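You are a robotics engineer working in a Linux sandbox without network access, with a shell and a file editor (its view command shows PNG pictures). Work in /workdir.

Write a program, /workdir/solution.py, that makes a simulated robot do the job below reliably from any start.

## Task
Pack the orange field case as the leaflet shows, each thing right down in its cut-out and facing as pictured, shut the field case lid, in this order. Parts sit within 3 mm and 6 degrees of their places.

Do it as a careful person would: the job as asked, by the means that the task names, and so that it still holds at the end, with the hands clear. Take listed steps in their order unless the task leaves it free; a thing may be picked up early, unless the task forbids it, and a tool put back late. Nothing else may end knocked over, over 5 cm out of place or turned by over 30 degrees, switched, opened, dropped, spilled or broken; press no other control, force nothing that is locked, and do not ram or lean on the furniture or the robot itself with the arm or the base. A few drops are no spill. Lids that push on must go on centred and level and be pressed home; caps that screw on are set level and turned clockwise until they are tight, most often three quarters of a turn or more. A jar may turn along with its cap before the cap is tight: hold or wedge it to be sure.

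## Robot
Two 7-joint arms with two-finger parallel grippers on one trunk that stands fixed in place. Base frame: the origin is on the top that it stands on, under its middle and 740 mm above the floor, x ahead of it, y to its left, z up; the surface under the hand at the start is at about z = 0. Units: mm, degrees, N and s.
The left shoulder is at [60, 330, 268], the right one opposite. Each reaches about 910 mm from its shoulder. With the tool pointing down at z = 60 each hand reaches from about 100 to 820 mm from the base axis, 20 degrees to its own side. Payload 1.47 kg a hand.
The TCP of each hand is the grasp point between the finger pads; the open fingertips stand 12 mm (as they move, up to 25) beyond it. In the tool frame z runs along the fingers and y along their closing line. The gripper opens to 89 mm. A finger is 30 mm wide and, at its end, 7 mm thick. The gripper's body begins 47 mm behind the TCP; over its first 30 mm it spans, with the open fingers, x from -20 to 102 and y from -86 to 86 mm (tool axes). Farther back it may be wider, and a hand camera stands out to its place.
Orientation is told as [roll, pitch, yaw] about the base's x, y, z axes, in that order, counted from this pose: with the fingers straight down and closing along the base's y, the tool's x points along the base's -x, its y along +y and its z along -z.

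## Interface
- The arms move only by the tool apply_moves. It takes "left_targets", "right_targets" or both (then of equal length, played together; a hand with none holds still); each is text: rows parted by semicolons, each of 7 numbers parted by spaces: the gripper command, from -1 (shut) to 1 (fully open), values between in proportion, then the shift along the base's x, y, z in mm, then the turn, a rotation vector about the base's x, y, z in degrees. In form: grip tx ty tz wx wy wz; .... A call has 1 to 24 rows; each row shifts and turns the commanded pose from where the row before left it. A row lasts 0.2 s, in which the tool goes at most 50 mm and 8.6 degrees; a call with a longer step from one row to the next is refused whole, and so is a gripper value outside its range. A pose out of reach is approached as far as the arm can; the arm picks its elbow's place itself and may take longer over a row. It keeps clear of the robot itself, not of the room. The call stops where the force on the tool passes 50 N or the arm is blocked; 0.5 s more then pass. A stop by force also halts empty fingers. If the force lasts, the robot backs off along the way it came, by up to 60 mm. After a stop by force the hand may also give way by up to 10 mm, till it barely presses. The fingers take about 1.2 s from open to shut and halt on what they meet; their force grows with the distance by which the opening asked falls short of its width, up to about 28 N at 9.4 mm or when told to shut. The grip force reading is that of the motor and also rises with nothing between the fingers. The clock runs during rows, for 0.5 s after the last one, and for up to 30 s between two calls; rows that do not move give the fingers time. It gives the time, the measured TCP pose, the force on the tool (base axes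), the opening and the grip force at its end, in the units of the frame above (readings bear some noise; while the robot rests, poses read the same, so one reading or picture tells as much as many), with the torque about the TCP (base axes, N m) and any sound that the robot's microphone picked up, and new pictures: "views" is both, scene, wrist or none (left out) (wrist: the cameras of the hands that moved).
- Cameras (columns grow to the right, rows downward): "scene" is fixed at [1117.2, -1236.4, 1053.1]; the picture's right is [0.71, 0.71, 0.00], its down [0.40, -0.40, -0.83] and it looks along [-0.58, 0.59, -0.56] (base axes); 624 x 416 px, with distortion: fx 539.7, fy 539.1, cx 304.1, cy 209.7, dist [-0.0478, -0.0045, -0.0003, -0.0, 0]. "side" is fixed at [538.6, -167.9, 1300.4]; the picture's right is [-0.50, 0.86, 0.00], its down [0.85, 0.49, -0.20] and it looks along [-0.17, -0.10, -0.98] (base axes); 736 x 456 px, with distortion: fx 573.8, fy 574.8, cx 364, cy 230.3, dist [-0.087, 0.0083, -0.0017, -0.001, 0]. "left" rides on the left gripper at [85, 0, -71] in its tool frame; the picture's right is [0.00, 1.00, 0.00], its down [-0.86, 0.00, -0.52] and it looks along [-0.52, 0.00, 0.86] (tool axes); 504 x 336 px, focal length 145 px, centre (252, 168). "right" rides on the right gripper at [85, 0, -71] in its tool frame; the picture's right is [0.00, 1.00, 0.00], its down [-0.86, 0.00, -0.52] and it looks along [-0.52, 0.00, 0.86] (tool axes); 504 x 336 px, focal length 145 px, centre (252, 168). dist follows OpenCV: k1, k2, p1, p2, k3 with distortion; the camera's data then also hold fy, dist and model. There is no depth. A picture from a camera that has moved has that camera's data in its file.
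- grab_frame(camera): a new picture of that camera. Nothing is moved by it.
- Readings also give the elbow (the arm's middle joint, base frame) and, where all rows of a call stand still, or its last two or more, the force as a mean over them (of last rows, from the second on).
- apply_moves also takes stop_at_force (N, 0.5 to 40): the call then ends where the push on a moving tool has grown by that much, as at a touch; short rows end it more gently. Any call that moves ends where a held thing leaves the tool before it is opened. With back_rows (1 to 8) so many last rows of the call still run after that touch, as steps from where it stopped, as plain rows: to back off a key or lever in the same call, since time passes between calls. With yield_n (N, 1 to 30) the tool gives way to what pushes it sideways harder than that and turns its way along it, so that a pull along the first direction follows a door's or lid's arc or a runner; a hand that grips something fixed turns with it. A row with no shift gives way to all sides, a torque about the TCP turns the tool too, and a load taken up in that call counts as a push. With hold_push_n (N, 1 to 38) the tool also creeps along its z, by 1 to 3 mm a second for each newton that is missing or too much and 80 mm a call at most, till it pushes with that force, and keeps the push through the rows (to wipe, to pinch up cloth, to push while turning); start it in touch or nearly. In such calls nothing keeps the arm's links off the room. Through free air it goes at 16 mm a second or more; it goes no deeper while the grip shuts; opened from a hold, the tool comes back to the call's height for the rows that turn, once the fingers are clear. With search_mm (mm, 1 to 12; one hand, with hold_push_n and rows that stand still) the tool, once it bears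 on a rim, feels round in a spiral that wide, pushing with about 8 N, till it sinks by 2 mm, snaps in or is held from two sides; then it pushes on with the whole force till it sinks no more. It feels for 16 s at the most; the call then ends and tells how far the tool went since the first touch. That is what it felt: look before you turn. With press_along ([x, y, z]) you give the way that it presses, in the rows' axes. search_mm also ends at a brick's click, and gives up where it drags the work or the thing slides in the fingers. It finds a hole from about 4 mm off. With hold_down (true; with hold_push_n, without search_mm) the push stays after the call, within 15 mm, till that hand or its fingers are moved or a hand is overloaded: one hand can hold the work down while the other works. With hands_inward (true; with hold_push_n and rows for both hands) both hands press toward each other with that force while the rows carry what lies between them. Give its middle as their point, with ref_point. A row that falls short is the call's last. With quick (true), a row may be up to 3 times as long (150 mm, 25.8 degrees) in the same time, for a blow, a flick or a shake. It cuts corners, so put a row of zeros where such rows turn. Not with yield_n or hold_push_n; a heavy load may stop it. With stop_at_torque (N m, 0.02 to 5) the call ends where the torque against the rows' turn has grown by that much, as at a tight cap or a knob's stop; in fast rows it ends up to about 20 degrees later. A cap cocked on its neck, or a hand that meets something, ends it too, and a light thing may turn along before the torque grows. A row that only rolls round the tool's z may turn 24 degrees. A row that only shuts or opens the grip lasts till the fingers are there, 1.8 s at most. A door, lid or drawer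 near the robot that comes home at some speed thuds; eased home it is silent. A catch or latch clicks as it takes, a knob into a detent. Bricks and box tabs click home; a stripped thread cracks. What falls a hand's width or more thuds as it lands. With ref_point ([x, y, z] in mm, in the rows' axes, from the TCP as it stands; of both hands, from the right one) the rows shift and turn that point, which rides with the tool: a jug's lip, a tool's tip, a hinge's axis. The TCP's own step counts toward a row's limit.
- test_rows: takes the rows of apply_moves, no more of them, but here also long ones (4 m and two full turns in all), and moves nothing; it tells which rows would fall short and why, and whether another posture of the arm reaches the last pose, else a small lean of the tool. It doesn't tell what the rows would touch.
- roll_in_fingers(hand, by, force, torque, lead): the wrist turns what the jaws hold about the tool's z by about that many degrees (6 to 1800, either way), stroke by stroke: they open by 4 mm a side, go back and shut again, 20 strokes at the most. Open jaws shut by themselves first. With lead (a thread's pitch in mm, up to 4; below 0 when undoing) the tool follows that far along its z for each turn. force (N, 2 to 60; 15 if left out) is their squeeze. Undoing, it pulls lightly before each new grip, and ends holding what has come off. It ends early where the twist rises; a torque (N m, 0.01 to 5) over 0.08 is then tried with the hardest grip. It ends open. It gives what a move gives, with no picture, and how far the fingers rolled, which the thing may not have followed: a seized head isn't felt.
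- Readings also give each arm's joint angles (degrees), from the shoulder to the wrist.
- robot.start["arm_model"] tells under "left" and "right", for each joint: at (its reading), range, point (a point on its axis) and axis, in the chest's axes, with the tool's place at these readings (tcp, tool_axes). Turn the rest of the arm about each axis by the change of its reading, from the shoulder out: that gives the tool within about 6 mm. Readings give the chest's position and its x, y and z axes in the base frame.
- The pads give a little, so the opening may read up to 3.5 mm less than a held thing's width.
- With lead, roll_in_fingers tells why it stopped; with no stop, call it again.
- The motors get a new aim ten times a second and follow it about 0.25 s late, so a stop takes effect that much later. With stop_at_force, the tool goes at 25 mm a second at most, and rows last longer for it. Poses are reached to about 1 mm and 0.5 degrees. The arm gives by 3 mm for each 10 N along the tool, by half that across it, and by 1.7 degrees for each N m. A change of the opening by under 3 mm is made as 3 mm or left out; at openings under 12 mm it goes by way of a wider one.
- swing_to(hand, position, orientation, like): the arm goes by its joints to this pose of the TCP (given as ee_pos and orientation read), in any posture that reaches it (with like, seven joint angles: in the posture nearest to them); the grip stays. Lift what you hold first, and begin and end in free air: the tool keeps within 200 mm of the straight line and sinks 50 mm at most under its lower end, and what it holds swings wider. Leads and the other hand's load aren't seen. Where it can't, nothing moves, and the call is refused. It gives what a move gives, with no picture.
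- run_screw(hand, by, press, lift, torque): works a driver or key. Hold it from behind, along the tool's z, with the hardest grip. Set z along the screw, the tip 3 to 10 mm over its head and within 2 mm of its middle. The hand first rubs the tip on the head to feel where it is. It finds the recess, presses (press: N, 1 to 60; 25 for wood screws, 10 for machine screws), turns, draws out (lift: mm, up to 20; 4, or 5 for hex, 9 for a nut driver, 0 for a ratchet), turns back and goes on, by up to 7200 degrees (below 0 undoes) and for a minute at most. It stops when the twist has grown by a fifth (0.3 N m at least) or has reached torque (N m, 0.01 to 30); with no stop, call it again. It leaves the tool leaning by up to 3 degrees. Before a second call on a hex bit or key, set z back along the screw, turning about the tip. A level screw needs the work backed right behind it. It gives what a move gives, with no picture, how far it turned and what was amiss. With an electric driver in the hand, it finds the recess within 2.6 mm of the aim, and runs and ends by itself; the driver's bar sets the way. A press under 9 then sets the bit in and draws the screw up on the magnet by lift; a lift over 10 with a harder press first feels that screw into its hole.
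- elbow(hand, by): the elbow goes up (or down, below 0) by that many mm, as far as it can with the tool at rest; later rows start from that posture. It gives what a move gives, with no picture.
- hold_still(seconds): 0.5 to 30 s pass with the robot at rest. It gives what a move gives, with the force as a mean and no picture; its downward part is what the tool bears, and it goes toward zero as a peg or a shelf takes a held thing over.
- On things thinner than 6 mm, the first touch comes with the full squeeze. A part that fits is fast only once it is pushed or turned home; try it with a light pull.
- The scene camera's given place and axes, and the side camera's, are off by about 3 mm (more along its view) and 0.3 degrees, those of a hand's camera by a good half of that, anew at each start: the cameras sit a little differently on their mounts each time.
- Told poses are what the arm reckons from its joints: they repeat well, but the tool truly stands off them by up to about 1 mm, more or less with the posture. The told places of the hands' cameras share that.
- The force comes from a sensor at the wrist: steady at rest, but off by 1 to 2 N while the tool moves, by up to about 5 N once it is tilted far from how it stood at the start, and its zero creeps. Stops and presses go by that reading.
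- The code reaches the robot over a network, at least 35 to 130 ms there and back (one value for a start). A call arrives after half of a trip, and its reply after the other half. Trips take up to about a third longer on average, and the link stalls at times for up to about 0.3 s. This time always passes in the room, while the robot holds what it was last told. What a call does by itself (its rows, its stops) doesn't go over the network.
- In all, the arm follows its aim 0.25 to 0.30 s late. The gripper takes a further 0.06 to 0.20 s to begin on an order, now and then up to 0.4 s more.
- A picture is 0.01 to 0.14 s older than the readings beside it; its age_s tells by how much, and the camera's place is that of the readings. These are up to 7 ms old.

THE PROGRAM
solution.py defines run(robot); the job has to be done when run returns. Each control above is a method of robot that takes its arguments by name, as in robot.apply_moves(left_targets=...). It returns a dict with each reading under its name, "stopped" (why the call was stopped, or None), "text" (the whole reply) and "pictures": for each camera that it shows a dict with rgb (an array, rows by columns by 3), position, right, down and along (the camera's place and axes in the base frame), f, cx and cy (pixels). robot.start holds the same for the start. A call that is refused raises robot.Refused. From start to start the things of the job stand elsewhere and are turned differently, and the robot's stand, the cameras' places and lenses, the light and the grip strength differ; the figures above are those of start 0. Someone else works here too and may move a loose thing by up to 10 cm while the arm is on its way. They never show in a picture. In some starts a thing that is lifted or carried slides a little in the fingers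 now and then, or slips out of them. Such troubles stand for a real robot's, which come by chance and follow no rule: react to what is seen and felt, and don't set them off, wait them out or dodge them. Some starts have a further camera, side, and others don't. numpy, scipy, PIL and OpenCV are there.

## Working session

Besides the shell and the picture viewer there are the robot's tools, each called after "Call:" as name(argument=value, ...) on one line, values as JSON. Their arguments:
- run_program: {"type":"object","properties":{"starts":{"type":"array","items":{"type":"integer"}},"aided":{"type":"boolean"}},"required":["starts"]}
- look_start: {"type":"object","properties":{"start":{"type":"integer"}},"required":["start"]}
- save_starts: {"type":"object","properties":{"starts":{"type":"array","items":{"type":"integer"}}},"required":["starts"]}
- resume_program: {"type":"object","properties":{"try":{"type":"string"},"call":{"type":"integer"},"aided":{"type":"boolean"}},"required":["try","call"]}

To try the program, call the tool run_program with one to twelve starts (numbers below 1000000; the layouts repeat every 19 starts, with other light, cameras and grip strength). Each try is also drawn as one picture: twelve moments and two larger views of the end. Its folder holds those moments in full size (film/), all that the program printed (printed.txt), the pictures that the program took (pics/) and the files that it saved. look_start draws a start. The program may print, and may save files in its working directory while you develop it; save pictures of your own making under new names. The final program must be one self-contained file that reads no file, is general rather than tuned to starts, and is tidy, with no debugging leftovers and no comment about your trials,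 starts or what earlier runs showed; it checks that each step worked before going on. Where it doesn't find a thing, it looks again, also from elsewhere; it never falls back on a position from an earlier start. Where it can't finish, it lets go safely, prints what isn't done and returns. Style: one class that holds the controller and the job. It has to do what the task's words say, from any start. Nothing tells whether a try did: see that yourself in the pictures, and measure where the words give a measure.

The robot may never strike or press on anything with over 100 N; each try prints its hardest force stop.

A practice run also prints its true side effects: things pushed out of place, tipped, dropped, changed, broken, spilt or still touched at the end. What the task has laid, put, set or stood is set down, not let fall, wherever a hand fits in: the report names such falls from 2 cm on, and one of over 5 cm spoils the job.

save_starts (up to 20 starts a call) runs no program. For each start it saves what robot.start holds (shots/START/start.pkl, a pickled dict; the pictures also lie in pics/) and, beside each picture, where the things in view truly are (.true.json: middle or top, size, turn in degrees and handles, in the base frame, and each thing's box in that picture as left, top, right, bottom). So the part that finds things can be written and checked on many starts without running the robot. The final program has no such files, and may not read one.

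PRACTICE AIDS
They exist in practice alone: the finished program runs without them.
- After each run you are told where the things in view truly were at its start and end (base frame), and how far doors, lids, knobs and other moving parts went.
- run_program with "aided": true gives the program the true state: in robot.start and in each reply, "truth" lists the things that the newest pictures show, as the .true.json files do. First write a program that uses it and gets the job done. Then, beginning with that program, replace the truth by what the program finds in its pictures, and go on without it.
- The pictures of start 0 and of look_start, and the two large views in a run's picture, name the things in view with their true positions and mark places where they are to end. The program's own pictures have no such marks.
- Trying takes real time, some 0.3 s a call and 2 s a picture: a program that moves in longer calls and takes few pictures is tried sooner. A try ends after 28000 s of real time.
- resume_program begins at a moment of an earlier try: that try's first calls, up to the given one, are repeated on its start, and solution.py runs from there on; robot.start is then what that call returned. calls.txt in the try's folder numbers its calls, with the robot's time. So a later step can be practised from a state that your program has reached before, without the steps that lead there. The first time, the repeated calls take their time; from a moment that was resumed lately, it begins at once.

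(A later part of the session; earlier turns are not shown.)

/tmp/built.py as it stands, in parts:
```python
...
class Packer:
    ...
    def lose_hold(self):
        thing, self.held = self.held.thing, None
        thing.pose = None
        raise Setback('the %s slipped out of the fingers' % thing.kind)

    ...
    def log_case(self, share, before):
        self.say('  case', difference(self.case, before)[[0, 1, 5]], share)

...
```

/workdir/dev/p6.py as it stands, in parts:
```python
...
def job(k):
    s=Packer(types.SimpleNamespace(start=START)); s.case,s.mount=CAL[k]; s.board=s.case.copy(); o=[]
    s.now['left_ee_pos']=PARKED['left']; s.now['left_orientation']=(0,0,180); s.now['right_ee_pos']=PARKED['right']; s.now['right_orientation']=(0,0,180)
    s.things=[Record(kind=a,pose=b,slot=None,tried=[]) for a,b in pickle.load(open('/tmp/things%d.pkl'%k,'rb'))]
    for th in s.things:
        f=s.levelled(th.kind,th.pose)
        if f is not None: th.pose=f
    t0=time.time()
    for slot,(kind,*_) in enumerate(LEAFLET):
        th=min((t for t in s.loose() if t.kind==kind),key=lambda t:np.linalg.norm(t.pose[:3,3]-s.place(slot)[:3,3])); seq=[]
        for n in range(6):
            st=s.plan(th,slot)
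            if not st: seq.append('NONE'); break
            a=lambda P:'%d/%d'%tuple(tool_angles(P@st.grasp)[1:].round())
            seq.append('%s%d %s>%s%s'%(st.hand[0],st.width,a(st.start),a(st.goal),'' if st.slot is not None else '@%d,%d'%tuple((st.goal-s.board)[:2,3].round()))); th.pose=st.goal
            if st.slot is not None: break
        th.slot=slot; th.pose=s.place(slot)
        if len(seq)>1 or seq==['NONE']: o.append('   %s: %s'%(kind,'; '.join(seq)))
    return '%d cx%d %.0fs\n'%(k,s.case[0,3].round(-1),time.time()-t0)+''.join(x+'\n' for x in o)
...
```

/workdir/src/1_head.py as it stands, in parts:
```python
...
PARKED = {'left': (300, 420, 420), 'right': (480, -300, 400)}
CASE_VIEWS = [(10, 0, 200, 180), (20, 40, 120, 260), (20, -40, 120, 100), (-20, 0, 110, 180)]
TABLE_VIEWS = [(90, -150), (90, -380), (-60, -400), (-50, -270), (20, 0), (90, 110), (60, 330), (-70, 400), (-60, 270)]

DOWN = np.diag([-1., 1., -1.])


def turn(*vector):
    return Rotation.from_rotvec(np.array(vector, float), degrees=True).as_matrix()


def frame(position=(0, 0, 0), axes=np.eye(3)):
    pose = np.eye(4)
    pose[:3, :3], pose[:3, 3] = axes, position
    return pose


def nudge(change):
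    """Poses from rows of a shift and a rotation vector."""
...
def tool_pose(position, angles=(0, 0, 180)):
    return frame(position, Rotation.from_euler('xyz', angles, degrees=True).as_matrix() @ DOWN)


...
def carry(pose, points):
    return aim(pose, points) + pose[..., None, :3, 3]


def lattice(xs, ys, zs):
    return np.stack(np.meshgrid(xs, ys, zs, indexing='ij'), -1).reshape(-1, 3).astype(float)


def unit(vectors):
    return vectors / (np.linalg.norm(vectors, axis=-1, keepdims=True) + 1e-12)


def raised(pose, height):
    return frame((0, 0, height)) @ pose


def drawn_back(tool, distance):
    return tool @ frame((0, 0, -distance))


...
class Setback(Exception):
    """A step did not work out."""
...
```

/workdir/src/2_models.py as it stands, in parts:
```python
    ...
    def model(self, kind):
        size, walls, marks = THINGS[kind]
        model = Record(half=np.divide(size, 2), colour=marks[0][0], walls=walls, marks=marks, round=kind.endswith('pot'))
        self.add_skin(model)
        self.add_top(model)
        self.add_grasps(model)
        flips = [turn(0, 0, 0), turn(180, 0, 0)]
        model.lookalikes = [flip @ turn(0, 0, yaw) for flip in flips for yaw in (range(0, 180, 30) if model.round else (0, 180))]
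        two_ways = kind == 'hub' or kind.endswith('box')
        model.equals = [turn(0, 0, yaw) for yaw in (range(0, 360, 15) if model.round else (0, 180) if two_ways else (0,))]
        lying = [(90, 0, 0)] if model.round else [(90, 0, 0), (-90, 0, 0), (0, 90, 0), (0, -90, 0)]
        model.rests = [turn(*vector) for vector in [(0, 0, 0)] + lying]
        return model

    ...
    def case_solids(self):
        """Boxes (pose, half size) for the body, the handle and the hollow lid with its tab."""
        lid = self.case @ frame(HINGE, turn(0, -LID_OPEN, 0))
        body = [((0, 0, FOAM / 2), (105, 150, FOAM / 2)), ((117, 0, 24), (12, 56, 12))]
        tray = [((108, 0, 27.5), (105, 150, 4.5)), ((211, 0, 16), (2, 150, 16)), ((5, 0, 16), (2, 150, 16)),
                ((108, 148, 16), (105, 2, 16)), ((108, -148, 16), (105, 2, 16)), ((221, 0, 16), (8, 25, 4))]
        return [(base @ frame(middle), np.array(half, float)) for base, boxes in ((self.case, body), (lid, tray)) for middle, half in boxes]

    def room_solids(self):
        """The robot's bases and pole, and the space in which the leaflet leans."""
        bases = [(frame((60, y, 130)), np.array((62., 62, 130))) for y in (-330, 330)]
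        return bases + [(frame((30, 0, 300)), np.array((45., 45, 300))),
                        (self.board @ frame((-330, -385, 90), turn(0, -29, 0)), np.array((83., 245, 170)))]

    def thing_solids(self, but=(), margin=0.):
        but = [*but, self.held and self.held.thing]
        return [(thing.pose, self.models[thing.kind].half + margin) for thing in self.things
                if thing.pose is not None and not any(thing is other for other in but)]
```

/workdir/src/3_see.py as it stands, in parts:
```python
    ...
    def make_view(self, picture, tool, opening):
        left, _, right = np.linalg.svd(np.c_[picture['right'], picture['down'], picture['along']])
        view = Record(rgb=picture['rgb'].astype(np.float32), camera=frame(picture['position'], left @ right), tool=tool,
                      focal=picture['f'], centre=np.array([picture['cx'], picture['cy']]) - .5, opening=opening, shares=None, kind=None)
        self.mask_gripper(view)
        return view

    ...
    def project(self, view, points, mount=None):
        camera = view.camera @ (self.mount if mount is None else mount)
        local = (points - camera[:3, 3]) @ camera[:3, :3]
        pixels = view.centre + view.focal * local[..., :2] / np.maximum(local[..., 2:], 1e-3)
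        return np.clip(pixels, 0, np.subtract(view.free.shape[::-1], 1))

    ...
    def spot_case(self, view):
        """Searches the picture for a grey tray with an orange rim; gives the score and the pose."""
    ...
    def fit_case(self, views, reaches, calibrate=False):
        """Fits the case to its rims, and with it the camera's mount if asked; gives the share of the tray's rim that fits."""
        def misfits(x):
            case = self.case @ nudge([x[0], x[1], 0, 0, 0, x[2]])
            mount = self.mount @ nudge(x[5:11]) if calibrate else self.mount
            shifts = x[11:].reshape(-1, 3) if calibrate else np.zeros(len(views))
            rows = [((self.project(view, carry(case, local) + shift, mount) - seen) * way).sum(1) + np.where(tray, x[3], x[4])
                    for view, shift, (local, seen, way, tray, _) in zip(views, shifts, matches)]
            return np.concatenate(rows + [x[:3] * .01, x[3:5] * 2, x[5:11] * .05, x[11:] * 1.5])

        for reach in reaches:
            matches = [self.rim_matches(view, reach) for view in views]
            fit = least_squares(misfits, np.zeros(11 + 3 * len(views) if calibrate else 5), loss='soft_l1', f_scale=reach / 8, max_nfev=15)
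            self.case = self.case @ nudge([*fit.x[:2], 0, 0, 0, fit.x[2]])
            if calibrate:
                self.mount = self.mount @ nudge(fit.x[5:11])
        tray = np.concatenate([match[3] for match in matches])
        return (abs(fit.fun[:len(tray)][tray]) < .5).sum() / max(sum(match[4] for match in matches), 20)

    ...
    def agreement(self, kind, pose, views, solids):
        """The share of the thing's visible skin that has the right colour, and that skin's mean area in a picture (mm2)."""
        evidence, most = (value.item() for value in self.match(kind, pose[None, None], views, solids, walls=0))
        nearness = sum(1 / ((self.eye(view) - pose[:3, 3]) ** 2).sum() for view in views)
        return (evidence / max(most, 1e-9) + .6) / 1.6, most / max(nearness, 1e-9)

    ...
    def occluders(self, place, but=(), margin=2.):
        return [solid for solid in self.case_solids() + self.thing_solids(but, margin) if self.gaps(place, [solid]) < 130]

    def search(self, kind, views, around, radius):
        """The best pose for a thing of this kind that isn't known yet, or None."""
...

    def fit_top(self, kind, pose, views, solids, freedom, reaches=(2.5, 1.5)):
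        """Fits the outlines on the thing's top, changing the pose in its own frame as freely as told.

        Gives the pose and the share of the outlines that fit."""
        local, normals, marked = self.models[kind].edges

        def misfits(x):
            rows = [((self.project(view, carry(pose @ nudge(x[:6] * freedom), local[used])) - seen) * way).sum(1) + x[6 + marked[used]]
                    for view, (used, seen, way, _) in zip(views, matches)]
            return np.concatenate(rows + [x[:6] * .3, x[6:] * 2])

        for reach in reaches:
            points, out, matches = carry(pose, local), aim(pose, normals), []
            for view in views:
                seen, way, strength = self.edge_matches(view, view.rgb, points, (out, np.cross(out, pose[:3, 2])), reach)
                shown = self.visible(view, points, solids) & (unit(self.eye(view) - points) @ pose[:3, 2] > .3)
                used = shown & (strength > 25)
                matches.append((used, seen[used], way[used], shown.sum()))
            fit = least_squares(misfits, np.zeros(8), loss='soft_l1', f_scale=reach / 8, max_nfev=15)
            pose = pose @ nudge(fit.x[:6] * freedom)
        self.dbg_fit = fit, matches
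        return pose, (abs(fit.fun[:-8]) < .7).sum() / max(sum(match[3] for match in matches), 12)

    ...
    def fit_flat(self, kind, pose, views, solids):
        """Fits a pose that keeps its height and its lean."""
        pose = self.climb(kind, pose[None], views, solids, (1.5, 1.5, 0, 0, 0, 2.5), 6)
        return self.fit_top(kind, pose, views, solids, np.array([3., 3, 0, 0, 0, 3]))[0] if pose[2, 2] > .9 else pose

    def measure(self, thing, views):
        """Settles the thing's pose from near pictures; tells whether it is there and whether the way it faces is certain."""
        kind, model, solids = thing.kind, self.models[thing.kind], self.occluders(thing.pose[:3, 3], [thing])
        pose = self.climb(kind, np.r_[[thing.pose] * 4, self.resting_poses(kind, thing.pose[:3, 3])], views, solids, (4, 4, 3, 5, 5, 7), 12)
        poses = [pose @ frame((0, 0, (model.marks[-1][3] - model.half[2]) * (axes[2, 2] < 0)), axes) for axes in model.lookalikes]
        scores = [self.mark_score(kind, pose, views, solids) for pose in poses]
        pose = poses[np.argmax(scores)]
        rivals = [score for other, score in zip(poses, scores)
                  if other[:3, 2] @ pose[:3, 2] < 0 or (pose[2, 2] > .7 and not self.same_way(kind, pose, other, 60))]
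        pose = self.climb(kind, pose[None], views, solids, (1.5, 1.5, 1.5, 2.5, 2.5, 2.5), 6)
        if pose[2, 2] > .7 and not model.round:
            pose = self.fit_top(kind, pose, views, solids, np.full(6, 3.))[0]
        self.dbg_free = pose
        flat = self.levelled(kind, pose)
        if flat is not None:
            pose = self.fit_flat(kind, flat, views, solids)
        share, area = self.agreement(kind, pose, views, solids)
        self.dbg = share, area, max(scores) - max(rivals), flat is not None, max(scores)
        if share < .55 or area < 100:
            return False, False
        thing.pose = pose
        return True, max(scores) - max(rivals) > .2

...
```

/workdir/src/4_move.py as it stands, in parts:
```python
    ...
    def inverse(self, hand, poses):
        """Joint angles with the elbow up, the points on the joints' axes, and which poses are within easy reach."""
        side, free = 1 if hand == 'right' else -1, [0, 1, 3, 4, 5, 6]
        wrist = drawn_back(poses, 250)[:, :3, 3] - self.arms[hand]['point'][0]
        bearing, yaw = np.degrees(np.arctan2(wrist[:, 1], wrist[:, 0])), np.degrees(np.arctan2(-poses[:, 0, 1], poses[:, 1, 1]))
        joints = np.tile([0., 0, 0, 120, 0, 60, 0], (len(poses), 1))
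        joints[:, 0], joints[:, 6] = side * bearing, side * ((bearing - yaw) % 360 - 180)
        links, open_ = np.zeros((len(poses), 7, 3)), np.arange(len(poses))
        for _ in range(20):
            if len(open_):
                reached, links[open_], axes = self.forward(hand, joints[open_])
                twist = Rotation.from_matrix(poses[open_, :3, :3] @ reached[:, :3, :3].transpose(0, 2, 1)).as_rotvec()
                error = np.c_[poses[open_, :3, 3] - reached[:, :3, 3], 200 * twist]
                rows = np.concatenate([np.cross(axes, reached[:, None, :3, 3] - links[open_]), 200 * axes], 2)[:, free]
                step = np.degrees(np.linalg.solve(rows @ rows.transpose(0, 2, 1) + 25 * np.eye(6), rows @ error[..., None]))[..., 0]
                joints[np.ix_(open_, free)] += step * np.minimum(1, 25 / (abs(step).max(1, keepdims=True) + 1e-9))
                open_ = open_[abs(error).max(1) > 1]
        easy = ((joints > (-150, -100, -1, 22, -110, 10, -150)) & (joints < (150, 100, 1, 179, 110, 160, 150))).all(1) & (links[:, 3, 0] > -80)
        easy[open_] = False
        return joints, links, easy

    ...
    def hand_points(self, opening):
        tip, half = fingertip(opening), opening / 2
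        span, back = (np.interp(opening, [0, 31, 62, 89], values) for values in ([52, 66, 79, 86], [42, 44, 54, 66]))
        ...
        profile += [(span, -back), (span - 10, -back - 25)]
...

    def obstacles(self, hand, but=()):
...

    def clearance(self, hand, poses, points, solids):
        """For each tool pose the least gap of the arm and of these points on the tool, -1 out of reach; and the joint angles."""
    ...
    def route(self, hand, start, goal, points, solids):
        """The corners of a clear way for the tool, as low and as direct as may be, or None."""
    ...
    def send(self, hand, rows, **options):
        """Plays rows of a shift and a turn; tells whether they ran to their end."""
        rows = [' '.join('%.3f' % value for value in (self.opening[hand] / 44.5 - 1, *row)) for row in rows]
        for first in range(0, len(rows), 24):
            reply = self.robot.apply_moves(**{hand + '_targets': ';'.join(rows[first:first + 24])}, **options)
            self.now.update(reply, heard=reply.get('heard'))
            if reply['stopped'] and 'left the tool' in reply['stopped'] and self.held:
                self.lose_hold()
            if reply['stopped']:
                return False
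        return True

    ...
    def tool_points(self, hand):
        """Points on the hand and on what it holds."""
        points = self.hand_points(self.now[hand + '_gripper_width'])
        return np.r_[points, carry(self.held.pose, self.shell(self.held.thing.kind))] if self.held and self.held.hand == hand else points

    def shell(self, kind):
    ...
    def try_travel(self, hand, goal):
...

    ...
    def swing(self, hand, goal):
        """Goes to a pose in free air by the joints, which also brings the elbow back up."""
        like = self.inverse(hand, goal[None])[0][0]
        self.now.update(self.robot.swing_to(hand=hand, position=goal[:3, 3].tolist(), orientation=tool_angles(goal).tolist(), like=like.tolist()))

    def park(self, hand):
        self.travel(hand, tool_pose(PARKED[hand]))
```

```bash
cd /workdir/src; python - <<'E'
import re
def sub(f,a,b):
    s=open(f).read(); assert s.count(a)==1,(f,a,s.count(a)); open(f,'w').write(s.replace(a,b))
sub('1_head.py',"DOWN = np.diag([-1., 1., -1.])\n","""# Ways to come at a thing, the plainest first: the spare opening, and a roll that leans the hand away from what is near.
APPROACHES = [(12, 0), (6, 0), (8, -9), (8, 9), (11, -20), (11, 20)]

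# Offsets along and across the fingers' pads that are tried when a thing meets the rim of its cut-out.
POKES = [(0, 0), (0, 0), (1.3, 0), (-1.3, 0), (0, 1.3), (0, -1.3), (2.6, 0), (-2.6, 0)]

DOWN = np.diag([-1., 1., -1.])
PADS = (0, 0, 17)
""")
sub('1_head.py',"def raised(pose, height):","""def about(pivot, change):
    \"\"\"The change, given in the pivot's frame, as seen from outside.\"\"\"
    return pivot @ nudge(change) @ np.linalg.inv(pivot)


def raised(pose, height):""")
sub('2_models.py','''        """The robot's bases and pole, and the space in which the leaflet leans."""''','''        """The robot's bases and pole, the wall behind them, and the space in which the leaflet leans."""''')
sub('2_models.py','''np.array((45., 45, 300))),
''','''np.array((45., 45, 300))), (self.board @ frame((-670, 0, 400)), np.array((100., 900, 400))),
''')
sub('3_see.py','''    def fit_top(self, kind, pose, views, solids, freedom, reaches=(2.5, 1.5)):
        """Fits the outlines on the thing's top, changing the pose in its own frame as freely as told.
''','''    def fit_top(self, kind, pose, views, solids, freedom, pivot=None):
        """Fits the outlines on the thing's top, changing the pose in its own frame, or the pivot's, as freely as told.
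''')
sub('3_see.py','''        local, normals, marked = self.models[kind].edges

        def misfits(x):
            rows = [((self.project(view, carry(pose @ nudge(x[:6] * freedom), local[used])) - seen) * way).sum(1) + x[6 + marked[used]]
''','''        local, normals, marked = self.models[kind].edges
        pivot = pose if pivot is None else pivot

        def misfits(x):
            changed = about(pivot, x[:6] * freedom) @ pose
            rows = [((self.project(view, carry(changed, local[used])) - seen) * way).sum(1) + x[6 + marked[used]]
''')
sub('3_see.py',"        for reach in reaches:\n            points, out, matches","        for reach in (2.5, 1.5):\n            points, out, matches")
sub('3_see.py',"            pose = pose @ nudge(fit.x[:6] * freedom)\n","            pose = about(pivot, fit.x[:6] * freedom) @ pose\n")
sub('3_see.py',"solids, np.array([3., 3, 0, 0, 0, 3]))[0] if","solids, (3, 3, 0, 0, 0, 3))[0] if")
sub('3_see.py',"solids, np.full(6, 3.))[0]","solids, 3)[0]")

sub('4_move.py','''        """Joint angles with the elbow up, the points on the joints' axes, and which poses are within easy reach."""''',
'''        """Joint angles, the points on the joints' axes, and which poses are within easy reach.

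        The elbow is up; the third joint does much of the turning outward, which keeps the shoulder off the lid."""''')
sub('4_move.py',"        joints[:, 0], joints[:, 6] = side * bearing, side * ((bearing - yaw) % 360 - 180)\n",
"        joints[:, 2] = .6 * np.minimum(side * bearing - 15, 0)\n        joints[:, 0], joints[:, 6] = side * bearing - joints[:, 2], side * ((bearing - yaw) % 360 - 180)\n")
sub('4_move.py',"((joints > (-150, -100, -1, 22, -110, 10, -150)) & (joints < (150, 100, 1, 179, 110, 160, 150))).all(1) & (links[:, 3, 0] > -80)","((joints > (-150, -100, -90, 22, -110, 10, -150)) & (joints < (150, 100, 90, 183, 110, 160, 150))).all(1)")
sub('4_move.py',"""            if reply['stopped'] and 'left the tool' in reply['stopped'] and self.held:
                self.lose_hold()
""","""            if self.held and self.now[self.held.hand + '_gripper_width'] < self.held.width - 8 or 'left the tool' in str(reply['stopped']):
                self.lose_hold()
""")
sub('4_move.py','''        points = self.hand_points(self.now[hand + '_gripper_width'])
        return np.r_[points, carry(self.held.pose, self.shell(self.held.thing.kind))] if self.held and self.held.hand == hand else points
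''','''        if self.held and self.held.hand == hand:
            return self.loaded_points(self.held.thing.kind, self.held.width, self.held.pose)
        return self.hand_points(self.now[hand + '_gripper_width'])

    def loaded_points(self, kind, width, pose):
        """Points on a hand and on the thing in it, with room for the thing to slide."""
        shell = carry(pose, self.shell(kind))
        return np.r_[self.hand_points(width), shell, shell + (0, 0, 8)]
''')
sub('4_move.py','''    def park(self, hand):
''','''    def straighten(self, hand):
        """Brings the elbow back if it has wandered from where the plans have it."""
        pose = self.pose(hand)
        if not self.held and abs(self.now[hand + '_joint angles'][2] - self.inverse(hand, pose[None])[0][0, 2]) > 10:
            self.swing(hand, pose)

    def park(self, hand):
''')
sub('4_move.py',"Goes to a pose in free air by the joints, which also brings the elbow back up.","Goes to a pose in free air by the joints.")
E
cat > 5_look.py <<'E'
    # ---- Looking

    def look(self):
        reply = self.robot.grab_frame(camera='right')
        self.now.update(reply)
        return self.make_view(reply['pictures']['right'], self.pose(), self.now['right_gripper_width'])

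    def try_look(self, pose):
        """A picture from this pose, in a list that is empty if the hand can't get there."""
        if not self.try_travel('right', pose):
            return []
        self.straighten('right')
        return [self.look()]

    def look_from(self, base, places):
        return [view for x, y, height, yaw in places for view in self.try_look(base @ tool_pose((x, y, height), (0, 0, yaw)))]

    def look_at(self, place, side):
        """A near picture of the place, as much from that side as the arm can."""
        spots = np.r_[lattice([65], [-125, -65, 0, 65, 125], [0]), lattice([10, -45], [0], [0])]
        poses = np.array([tool_pose((*place[:2], place[2] + height), (0, 0, yaw)) @ frame(-spot)
                          for height in (80, 120, 170) for yaw in range(45, 316, 45) for spot in spots])
        gap, joints = self.clearance('right', poses, self.tool_points('right'), self.obstacles('right'))
        eyes = carry(poses, [(85, 0, -71)])[:, 0]
        sight = np.linspace(eyes, np.broadcast_to(place + (0, 0, 20), eyes.shape), 30)
        hidden = (self.gaps(sight, self.case_solids(), 10.) < 3).any(0)
        cost = (np.linalg.norm(unit(eyes - place) - unit(np.asarray(side, float)), axis=1) + np.linalg.norm(eyes - place, axis=1) / 250
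                + abs(joints[:, 6]) / 400 + hidden)
        for k in np.flatnonzero(gap > 15)[np.argsort(cost[gap > 15])][:8]:
            views = self.try_look(poses[k])
            if views:
                return views
        return []

    def find_case(self):
        """Finds the case from above, then measures it and the camera's mount from nearer; gives the near pictures."""
        before = self.case
        for shift in ((0, 0, 0), (-60, 120, 0), (40, -120, 0)):
            self.swing('right', tool_pose(np.add(PARKED['right'], shift)))
            view = self.look()
            score, case = self.spot_case(view)
            if score > .7:
                self.case = case
                self.fit_case([view], (4, 2))
                self.board = self.case if before is None else self.board
                views = self.look_from(self.case, CASE_VIEWS)
                if self.fit_case([view] + views, (10, 5, 3, 2, 1.5), calibrate=True) > .5:
                    return views
        raise Setback('the open case is not to be seen')

    def check_case(self, view):
        """Follows the case if it has been shifted a little; tells whether it is there."""
        before = self.case
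        for reaches in ((2.5, 1.5), (12, 6, 3, 2, 1.5)):
            share = self.fit_case([view], reaches)
            self.log_case(share, before)
            if share > .4:
                return True
            self.case = before
        return False

    def loose(self):
        return [thing for thing in self.things if thing.slot is None and not (self.held and self.held.thing is thing)]

    def update_things(self, views, around=None, radius=700.):
        """Forgets the loose things that aren't where they were, and searches for the missing ones."""
        for thing in self.loose():
            if thing.pose is not None and (around is None or np.linalg.norm(thing.pose[:2, 3] - around) < radius):
                share, area = self.agreement(thing.kind, thing.pose, views, self.occluders(thing.pose[:3, 3], [thing]))
                if share < .5 and area > 150:
                    thing.pose = None
        for thing in sorted(self.loose(), key=lambda thing: not self.models[thing.kind].walls):
            if thing.pose is None:
                thing.pose = self.search(thing.kind, views, self.board[:2, 3] if around is None else around, radius + 120)
                thing.tried = []

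    def survey(self, views=()):
        """Searches the table, from other sides too if a thing is missing."""
        for height, yaw in ((170, 180), (190, 130), (150, 230)):
            views = list(views)[-9:] + self.look_from(self.board, [(x, y, height, yaw) for x, y in TABLE_VIEWS])
            self.update_things(views)
            if all(thing.pose is not None for thing in self.loose()):
                return

    def inspect(self, thing):
        """Measures the thing from near by, searching for it anew if it isn't there."""
        for _ in range(4):
            if thing.pose is None:
                self.survey()
            if thing.pose is None:
                break
            place, views, there = thing.pose[:3, 3], [], False
            level = thing.pose[:3, 2] * (1, 1, 0)
            sides = [(0, .5, 1), (0, -.5, 1)] if np.linalg.norm(level) < .7 else np.outer((1, -1), unit(level)) + (0, 0, 1)
            for side in [*sides, (1, 0, 1), (-1, 0, 1)]:
                views += self.look_at(place, side)
                if len(views) > 1:
                    there, certain = self.measure(thing, views)
                    if certain or not there:
                        break
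            if not there:
                thing.pose = None
            self.update_things(views, place[:2], 140.)
            if there and thing.pose is not None:
                return
        raise Setback('the %s is not to be found' % thing.kind)

E
cat > 6_plan.py <<'E'
    # ---- Planning

    def grasp_costs(self, thing, hand, poses, allowed=True, approach=APPROACHES[0], ways=()):
        """How awkward each grasp is with the thing at each of the poses; infinite where it can't be made.

        The ways are changes of the tool's pose that have to be clear as well."""
        model, solids, (spare, roll) = self.models[thing.kind], self.obstacles(hand, [thing]), approach
        tools = poses[:, None] @ model.grasps
        allowed = allowed & (abs(tools[..., 2, 1]) < (.2 if model.round else .6)) & (tools[..., 2, 2] < -.55) & (abs(roll) * model.widths < 600)
        tools = tools @ about(frame(PADS), (0, 0, 0, roll, 0, 0))
        costs = np.full(tools.shape[:2], np.inf)
        for width in np.unique(model.widths):
            chosen, points = allowed & (model.widths == width), self.hand_points(width + spare)
            gap, joints = self.clearance(hand, tools[chosen], points, solids)
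            for way in ways:
                clear = gap > .5
                gap[clear] = np.minimum(gap[clear], self.clearance(hand, way(tools[chosen][clear]), points, solids)[0])
            awkward = 6 / (abs(gap) + 1) + 4 * (1 + tools[chosen][:, 2, 2]) + (joints[:, 6] / 130) ** 6
            awkward += 30 / (abs(joints[:, 3]) + 1) + 40 / (abs(joints[:, 5]) + 1) + (joints[:, 4] / 70) ** 4
            costs[chosen] = np.where(gap > .5, awkward, np.inf)
        return costs + model.dislike + 6 * (hand == 'left')

    def taking_costs(self, thing, hand, poses):
        """The costs of picking the thing up, by approach, pose and grasp; what has failed before costs more."""
        ways = [lambda tools, move=move, distance=distance: move(tools, distance) for move in (drawn_back, raised) for distance in (20, 45)]
        costs = np.array([self.grasp_costs(thing, hand, poses, True, approach, ways) + 2.5 * bool(k) + abs(approach[1]) / 4
                          for k, approach in enumerate(APPROACHES)])
        for other, tool in thing.tried:
            apart = (poses[:, None] @ self.models[thing.kind].grasps - tool)[..., :3, :] * (20, 20, 20, 1)
            costs += 8 * (np.linalg.norm(apart, axis=(2, 3)) < 8) * (other == hand)
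        return costs

    def free_places(self, thing):
        """Poses in which the thing may be set down for a new grasp, and how awkward each is."""
        model, solids, poses = self.models[thing.kind], self.thing_solids([thing]) + self.case_solids()[:1], []
        for side in (-1, 1):
            for ys, count in (([230, 280, 330], 2), ([470], 1)):
                spots = carry(self.board, lattice([-75, -25, 25, 75], side * np.array(ys), [25]))
                worth = self.gaps(spots, solids, 100.) - np.abs(np.linalg.norm(spots[:, :2] - (60, -330), axis=1) - 430) / 20
                for _ in range(count):
                    spot = spots[worth.argmax()]
                    worth[np.linalg.norm(spots - spot, axis=1) < 80] = -99
                    poses += [frame(spot, turn(0, 0, yaw) @ axes) for axes in model.rests for yaw in range(0, 360, 45)]
        poses = np.array(poses)
        ground = self.ground(poses[:, :3, 3])
        poses[:, 2, 3] = ground + self.height(thing.kind, poses)
        room = self.gaps(carry(poses, self.shell(thing.kind)), solids).min(1)
        awkward = 40 / np.maximum(room, 1) + np.linalg.norm(poses[:, :2, 3] - thing.pose[:2, 3], axis=1) / 400
        return poses[room > 10], (awkward + 3 * (poses[:, 2, 2] < .7) + (ground == 0))[room > 10]

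    def plan(self, thing, slot=None, away_from=None):
        """The first move on the cheapest way to the cut-out, or else to a free place away from a point; None if there is none."""
        model, pose = self.models[thing.kind], thing.pose
        if model.round and abs(pose[2, 2]) < .9:
            pose = pose @ frame(axes=turn(0, 0, np.degrees(np.arctan2(pose[2, 1], pose[2, 0]))))
        starts = np.array([pose @ frame(axes=axes) for axes in model.equals])
        goals = np.array([self.place(slot) @ frame(axes=axes) for axes in model.equals[::6]] if slot is not None else []).reshape(-1, 4, 4)
        ends = self.grasp_costs(thing, 'right', goals, model.inserting, APPROACHES[1], [lambda tools: raised(tools, 45)])
        take = {'right': self.taking_costs(thing, 'right', starts)}
        step = self.first_move(thing, 'right', starts, take['right'][:2], goals, ends, 24.)
        if step:
            step.slot = slot
            return step
        places, awkward = self.free_places(thing)
        holds = {'right': self.grasp_costs(thing, 'right', places)}
        if slot is None:
            onward = awkward + np.where(np.linalg.norm(places[:, :2, 3] - away_from[:2], axis=1) < 170, np.inf, 20 * (places[:, 2, 2] < .7))
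        else:
            to_go = finish = ends.min(0)
            for _ in range(4):
                onward = (holds['right'] + to_go).min(1) + awkward + 10
                to_go = np.minimum(finish, (holds['right'] + onward[:, None]).min(0, initial=np.inf))
        return (self.first_move(thing, 'right', starts, take['right'], places, holds['right'] + onward[:, None])
                or self.first_move(thing, 'left', starts, self.taking_costs(thing, 'left', starts), places,
                                   self.grasp_costs(thing, 'left', places) + onward[:, None]))

    def first_move(self, thing, hand, starts, take, goals, ends, limit=np.inf):
        """The cheapest pair of a grasp and a place to let go that has a clear way between them."""
        model, solids = self.models[thing.kind], self.obstacles(hand, [thing])
        total = take.min((0, 1)) + ends
        for _ in range(30):
            if not total.min(initial=np.inf) < limit:
                return None
            goal, k = np.unravel_index(total.argmin(), total.shape)
            approach, start = np.unravel_index(take[..., k].argmin(), take.shape[:2])
            (spare, roll), grasp, width = APPROACHES[approach], model.grasps[k], model.widths[k]
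            tool, release = starts[start] @ grasp @ about(frame(PADS), (0, 0, 0, roll, 0, 0)), goals[goal] @ grasp
            way_out = np.array([drawn_back(release, 20), drawn_back(release, 45)])
            if (self.clearance(hand, way_out, self.hand_points(width + 6), solids)[0].min() > 0
                    and self.route(hand, raised(tool, 45), raised(release, 45), self.loaded_points(thing.kind, width, np.linalg.inv(grasp)), solids)):
                return Record(thing=thing, hand=hand, start=starts[start], grasp=grasp, tool=tool, width=width, spare=spare, goal=goals[goal], slot=None)
            total[:, k] += 1.5
            total[goal] += .5
            total[goal, k] = np.inf
        return None

    def make_room(self, thing):
        """A move that takes a neighbour out of the thing's way."""
        others = [other for other in self.loose() if other is not thing and other.pose is not None]
        gaps = [self.gaps(carry(thing.pose, self.shell(thing.kind)), [(other.pose, self.models[other.kind].half)]).min() for other in others]
        for gap, other in sorted(zip(gaps, others), key=lambda pair: pair[0]):
            if gap < 130:
                self.inspect(other)
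                step = self.plan(other, away_from=thing.pose[:3, 3])
                if step:
                    return step
        raise Setback('the %s can not be grasped' % thing.kind)

E
cd ../dev; sed -i "s/a=lambda P:'%d\/%d'%tuple(tool_angles(P@st.grasp)\[1:\].round())/a=lambda P:'%d\/%d\/%d'%tuple(tool_angles(P).round())/; s/a(st.start),a(st.goal)/a(st.tool),a(st.goal@st.grasp)/; s/'%s%d %s>%s%s'%(st.hand\[0\],st.width,/'%s%d+%d %s>%s%s'%(st.hand[0],st.width,st.spare,/" p6.py; export OMP_NUM_THREADS=1 OPENBLAS_NUM_THREADS=1; time python p6.py "range(19)" 2>&1 | cut -c1-200
```

```text
0 cx320 9s
1 cx420 17s
   hub: r36+12 0/52/97>0/-38/135@25,-280; r22+12 0/52/45>0/-38/180@25,-280; r22+12 0/0/180>0/0/90
   camera: r44+12 0/0/-115>0/0/-90@75,280; r44+12 0/-38/-90>0/52/135@75,280; r44+12 0/0/-45>0/0/-180
   red pot: NONE
2 cx420 18s
   hub: r36+12 0/0/94>0/0/180@26,-280; r36+12 0/-38/180>0/52/45@26,-280; r22+12 0/-52/135>0/38/45@26,-280; r22+12 0/0/-135>0/0/90
   teal pot: r28+12 0/-38/-180>0/52/-45@24,280; r28+12 0/0/-120>0/0/-90
3 cx420 10s
   pink pot: r28+12 0/-38/87>0/52/-45@25,280; r28+12 0/0/-120>0/0/-90
4 cx370 10s
5 cx320 15s
   green box: r37+12 0/38/-176>0/-52/180@-24,-330; r22+12 0/-52/90>0/38/45@76,-330; r22+12 0/0/-135>0/0/-90
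   red pot: r28+12 0/-38/-180>0/52/0@-76,470; r28+12 0/0/-90>0/0/-180
6 cx420 11s
   pack: r19+12 0/-20/177>0/-20/90@-75,-230; r19+12 0/0/-90>0/0/-180
   red pot: r28+12 0/-38/86>0/52/-45@25,280; r28+12 0/0/-120>0/0/-180
7 cx420 12s
   green box: r22+11 20/0/179>0/0/180@24,-280; r22+12 0/0/180>0/0/-90
8 cx420 9s
   teal pot: r28+12 0/-38/94>0/52/-45@25,280; r28+12 0/0/-120>0/0/-90
   pink pot: NONE
9 cx420 11s
   teal pot: r28+12 0/-38/89>0/52/-45@25,280; r28+12 0/0/-120>0/0/-90
10 cx420 10s
   red pot: r28+12 0/-20/-94>0/-20/-135@-75,280; r28+12 0/0/-120>0/0/-180
   teal pot: NONE
11 cx420 8s
   teal pot: NONE
12 cx320 14s
   pack: r19+12 0/-20/134>0/-20/90@75,-230; r19+12 0/0/-90>0/0/-180
   pack: r19+12 0/0/179>0/0/-135@-75,-280; r19+12 0/0/-135>0/0/-180
13 cx420 15s
   pack: r19+12 0/0/163>0/0/45@25,-280; r19+12 0/0/-135>0/0/-180
   green box: r22+8 9/-20/174>0/-20/180@25,-280; r22+12 0/0/180>0/0/-90
14 cx320 11s
   teal pot: r28+12 0/-38/86>0/52/0@-75,470; r28+12 0/0/-90>0/0/-90
15 cx420 9s
   teal pot: NONE
16 cx420 12s
   camera: r44+12 0/0/176>0/0/-90@-75,280; r44+12 0/-38/-90>0/52/-45@-75,280; r28+12 0/0/-135>0/0/-90
17 cx370 16s
   green box: r22+12 0/-20/-94>0/-20/180@74,-280; r22+12 0/0/180>0/0/-90
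   camera: r44+12 0/-20/-162>0/-20/-90@-74,280; r44+12 0/-38/-90>0/52/-45@77,330; r44+12 0/0/135>0/0/180
   pink pot: l28+12 0/-38/179>0/52/45@26,280; r28+12 0/0/-120>0/0/-90
18 cx420 9s
   red pot: r28+8 9/-38/95>0/52/135@24,230; r28+12 0/0/-120>0/0/-180
real	1m59.304s
user	3m54.359s
sys	0m0.504s
```

```bash
cd /workdir/src; sed -i 's/lying = \[(90, 0, 0)\] if model.round/lying = [(0, 90, 0)] if model.round/' 2_models.py; cd ../dev;  export OMP_NUM_THREADS=1 OPENBLAS_NUM_THREADS=1; time python p6.py "[1,8,10,11,15,17,18,3]" 2>&1 | grep -v "camera\|hub" | cut -c1-200
```

```text
1 cx420 18s
   red pot: r28+12 0/0/180>0/0/135@75,330; r28+12 0/-38/135>0/52/-45@75,330; r28+12 0/0/-120>0/0/-180
8 cx420 11s
   teal pot: r28+12 0/-38/94>0/52/-45@25,280; r28+12 0/0/-120>0/0/-90
   pink pot: r28+12 0/0/180>0/0/180@25,280; r28+12 0/-38/180>0/52/-45@25,280; r28+12 0/0/-120>0/0/-90
10 cx420 11s
   red pot: r28+12 0/-20/-94>0/-20/-135@-75,280; r28+12 0/0/-120>0/0/-180
   teal pot: r28+12 0/0/180>0/0/-90@-75,280; r28+12 0/-38/-90>0/52/135@25,330; r28+12 0/0/-120>0/0/-90
11 cx420 11s
   teal pot: r28+12 0/0/175>0/0/-90@24,280; r28+12 0/-38/-90>0/52/-45@24,280; r28+12 0/0/-120>0/0/-90
15 cx420 10s
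   teal pot: r28+12 0/0/178>0/0/180@25,230; r28+12 0/-38/180>0/52/135@25,230; r28+12 0/0/-120>0/0/-90
17 cx370 16s
   green box: r22+12 0/-20/-94>0/-20/180@74,-280; r22+12 0/0/180>0/0/-90
   pink pot: r28+12 0/0/179>0/0/180@26,280; r28+12 0/-38/180>0/52/135@26,280; r28+12 0/0/-120>0/0/-90
18 cx420 10s
   red pot: r28+8 9/-38/95>0/52/135@24,230; r28+12 0/0/-120>0/0/-180
3 cx420 9s
   pink pot: r28+12 0/-38/87>0/52/-45@25,280; r28+12 0/0/-120>0/0/-90
real	0m54.214s
user	1m39.726s
sys	0m0.230s
```

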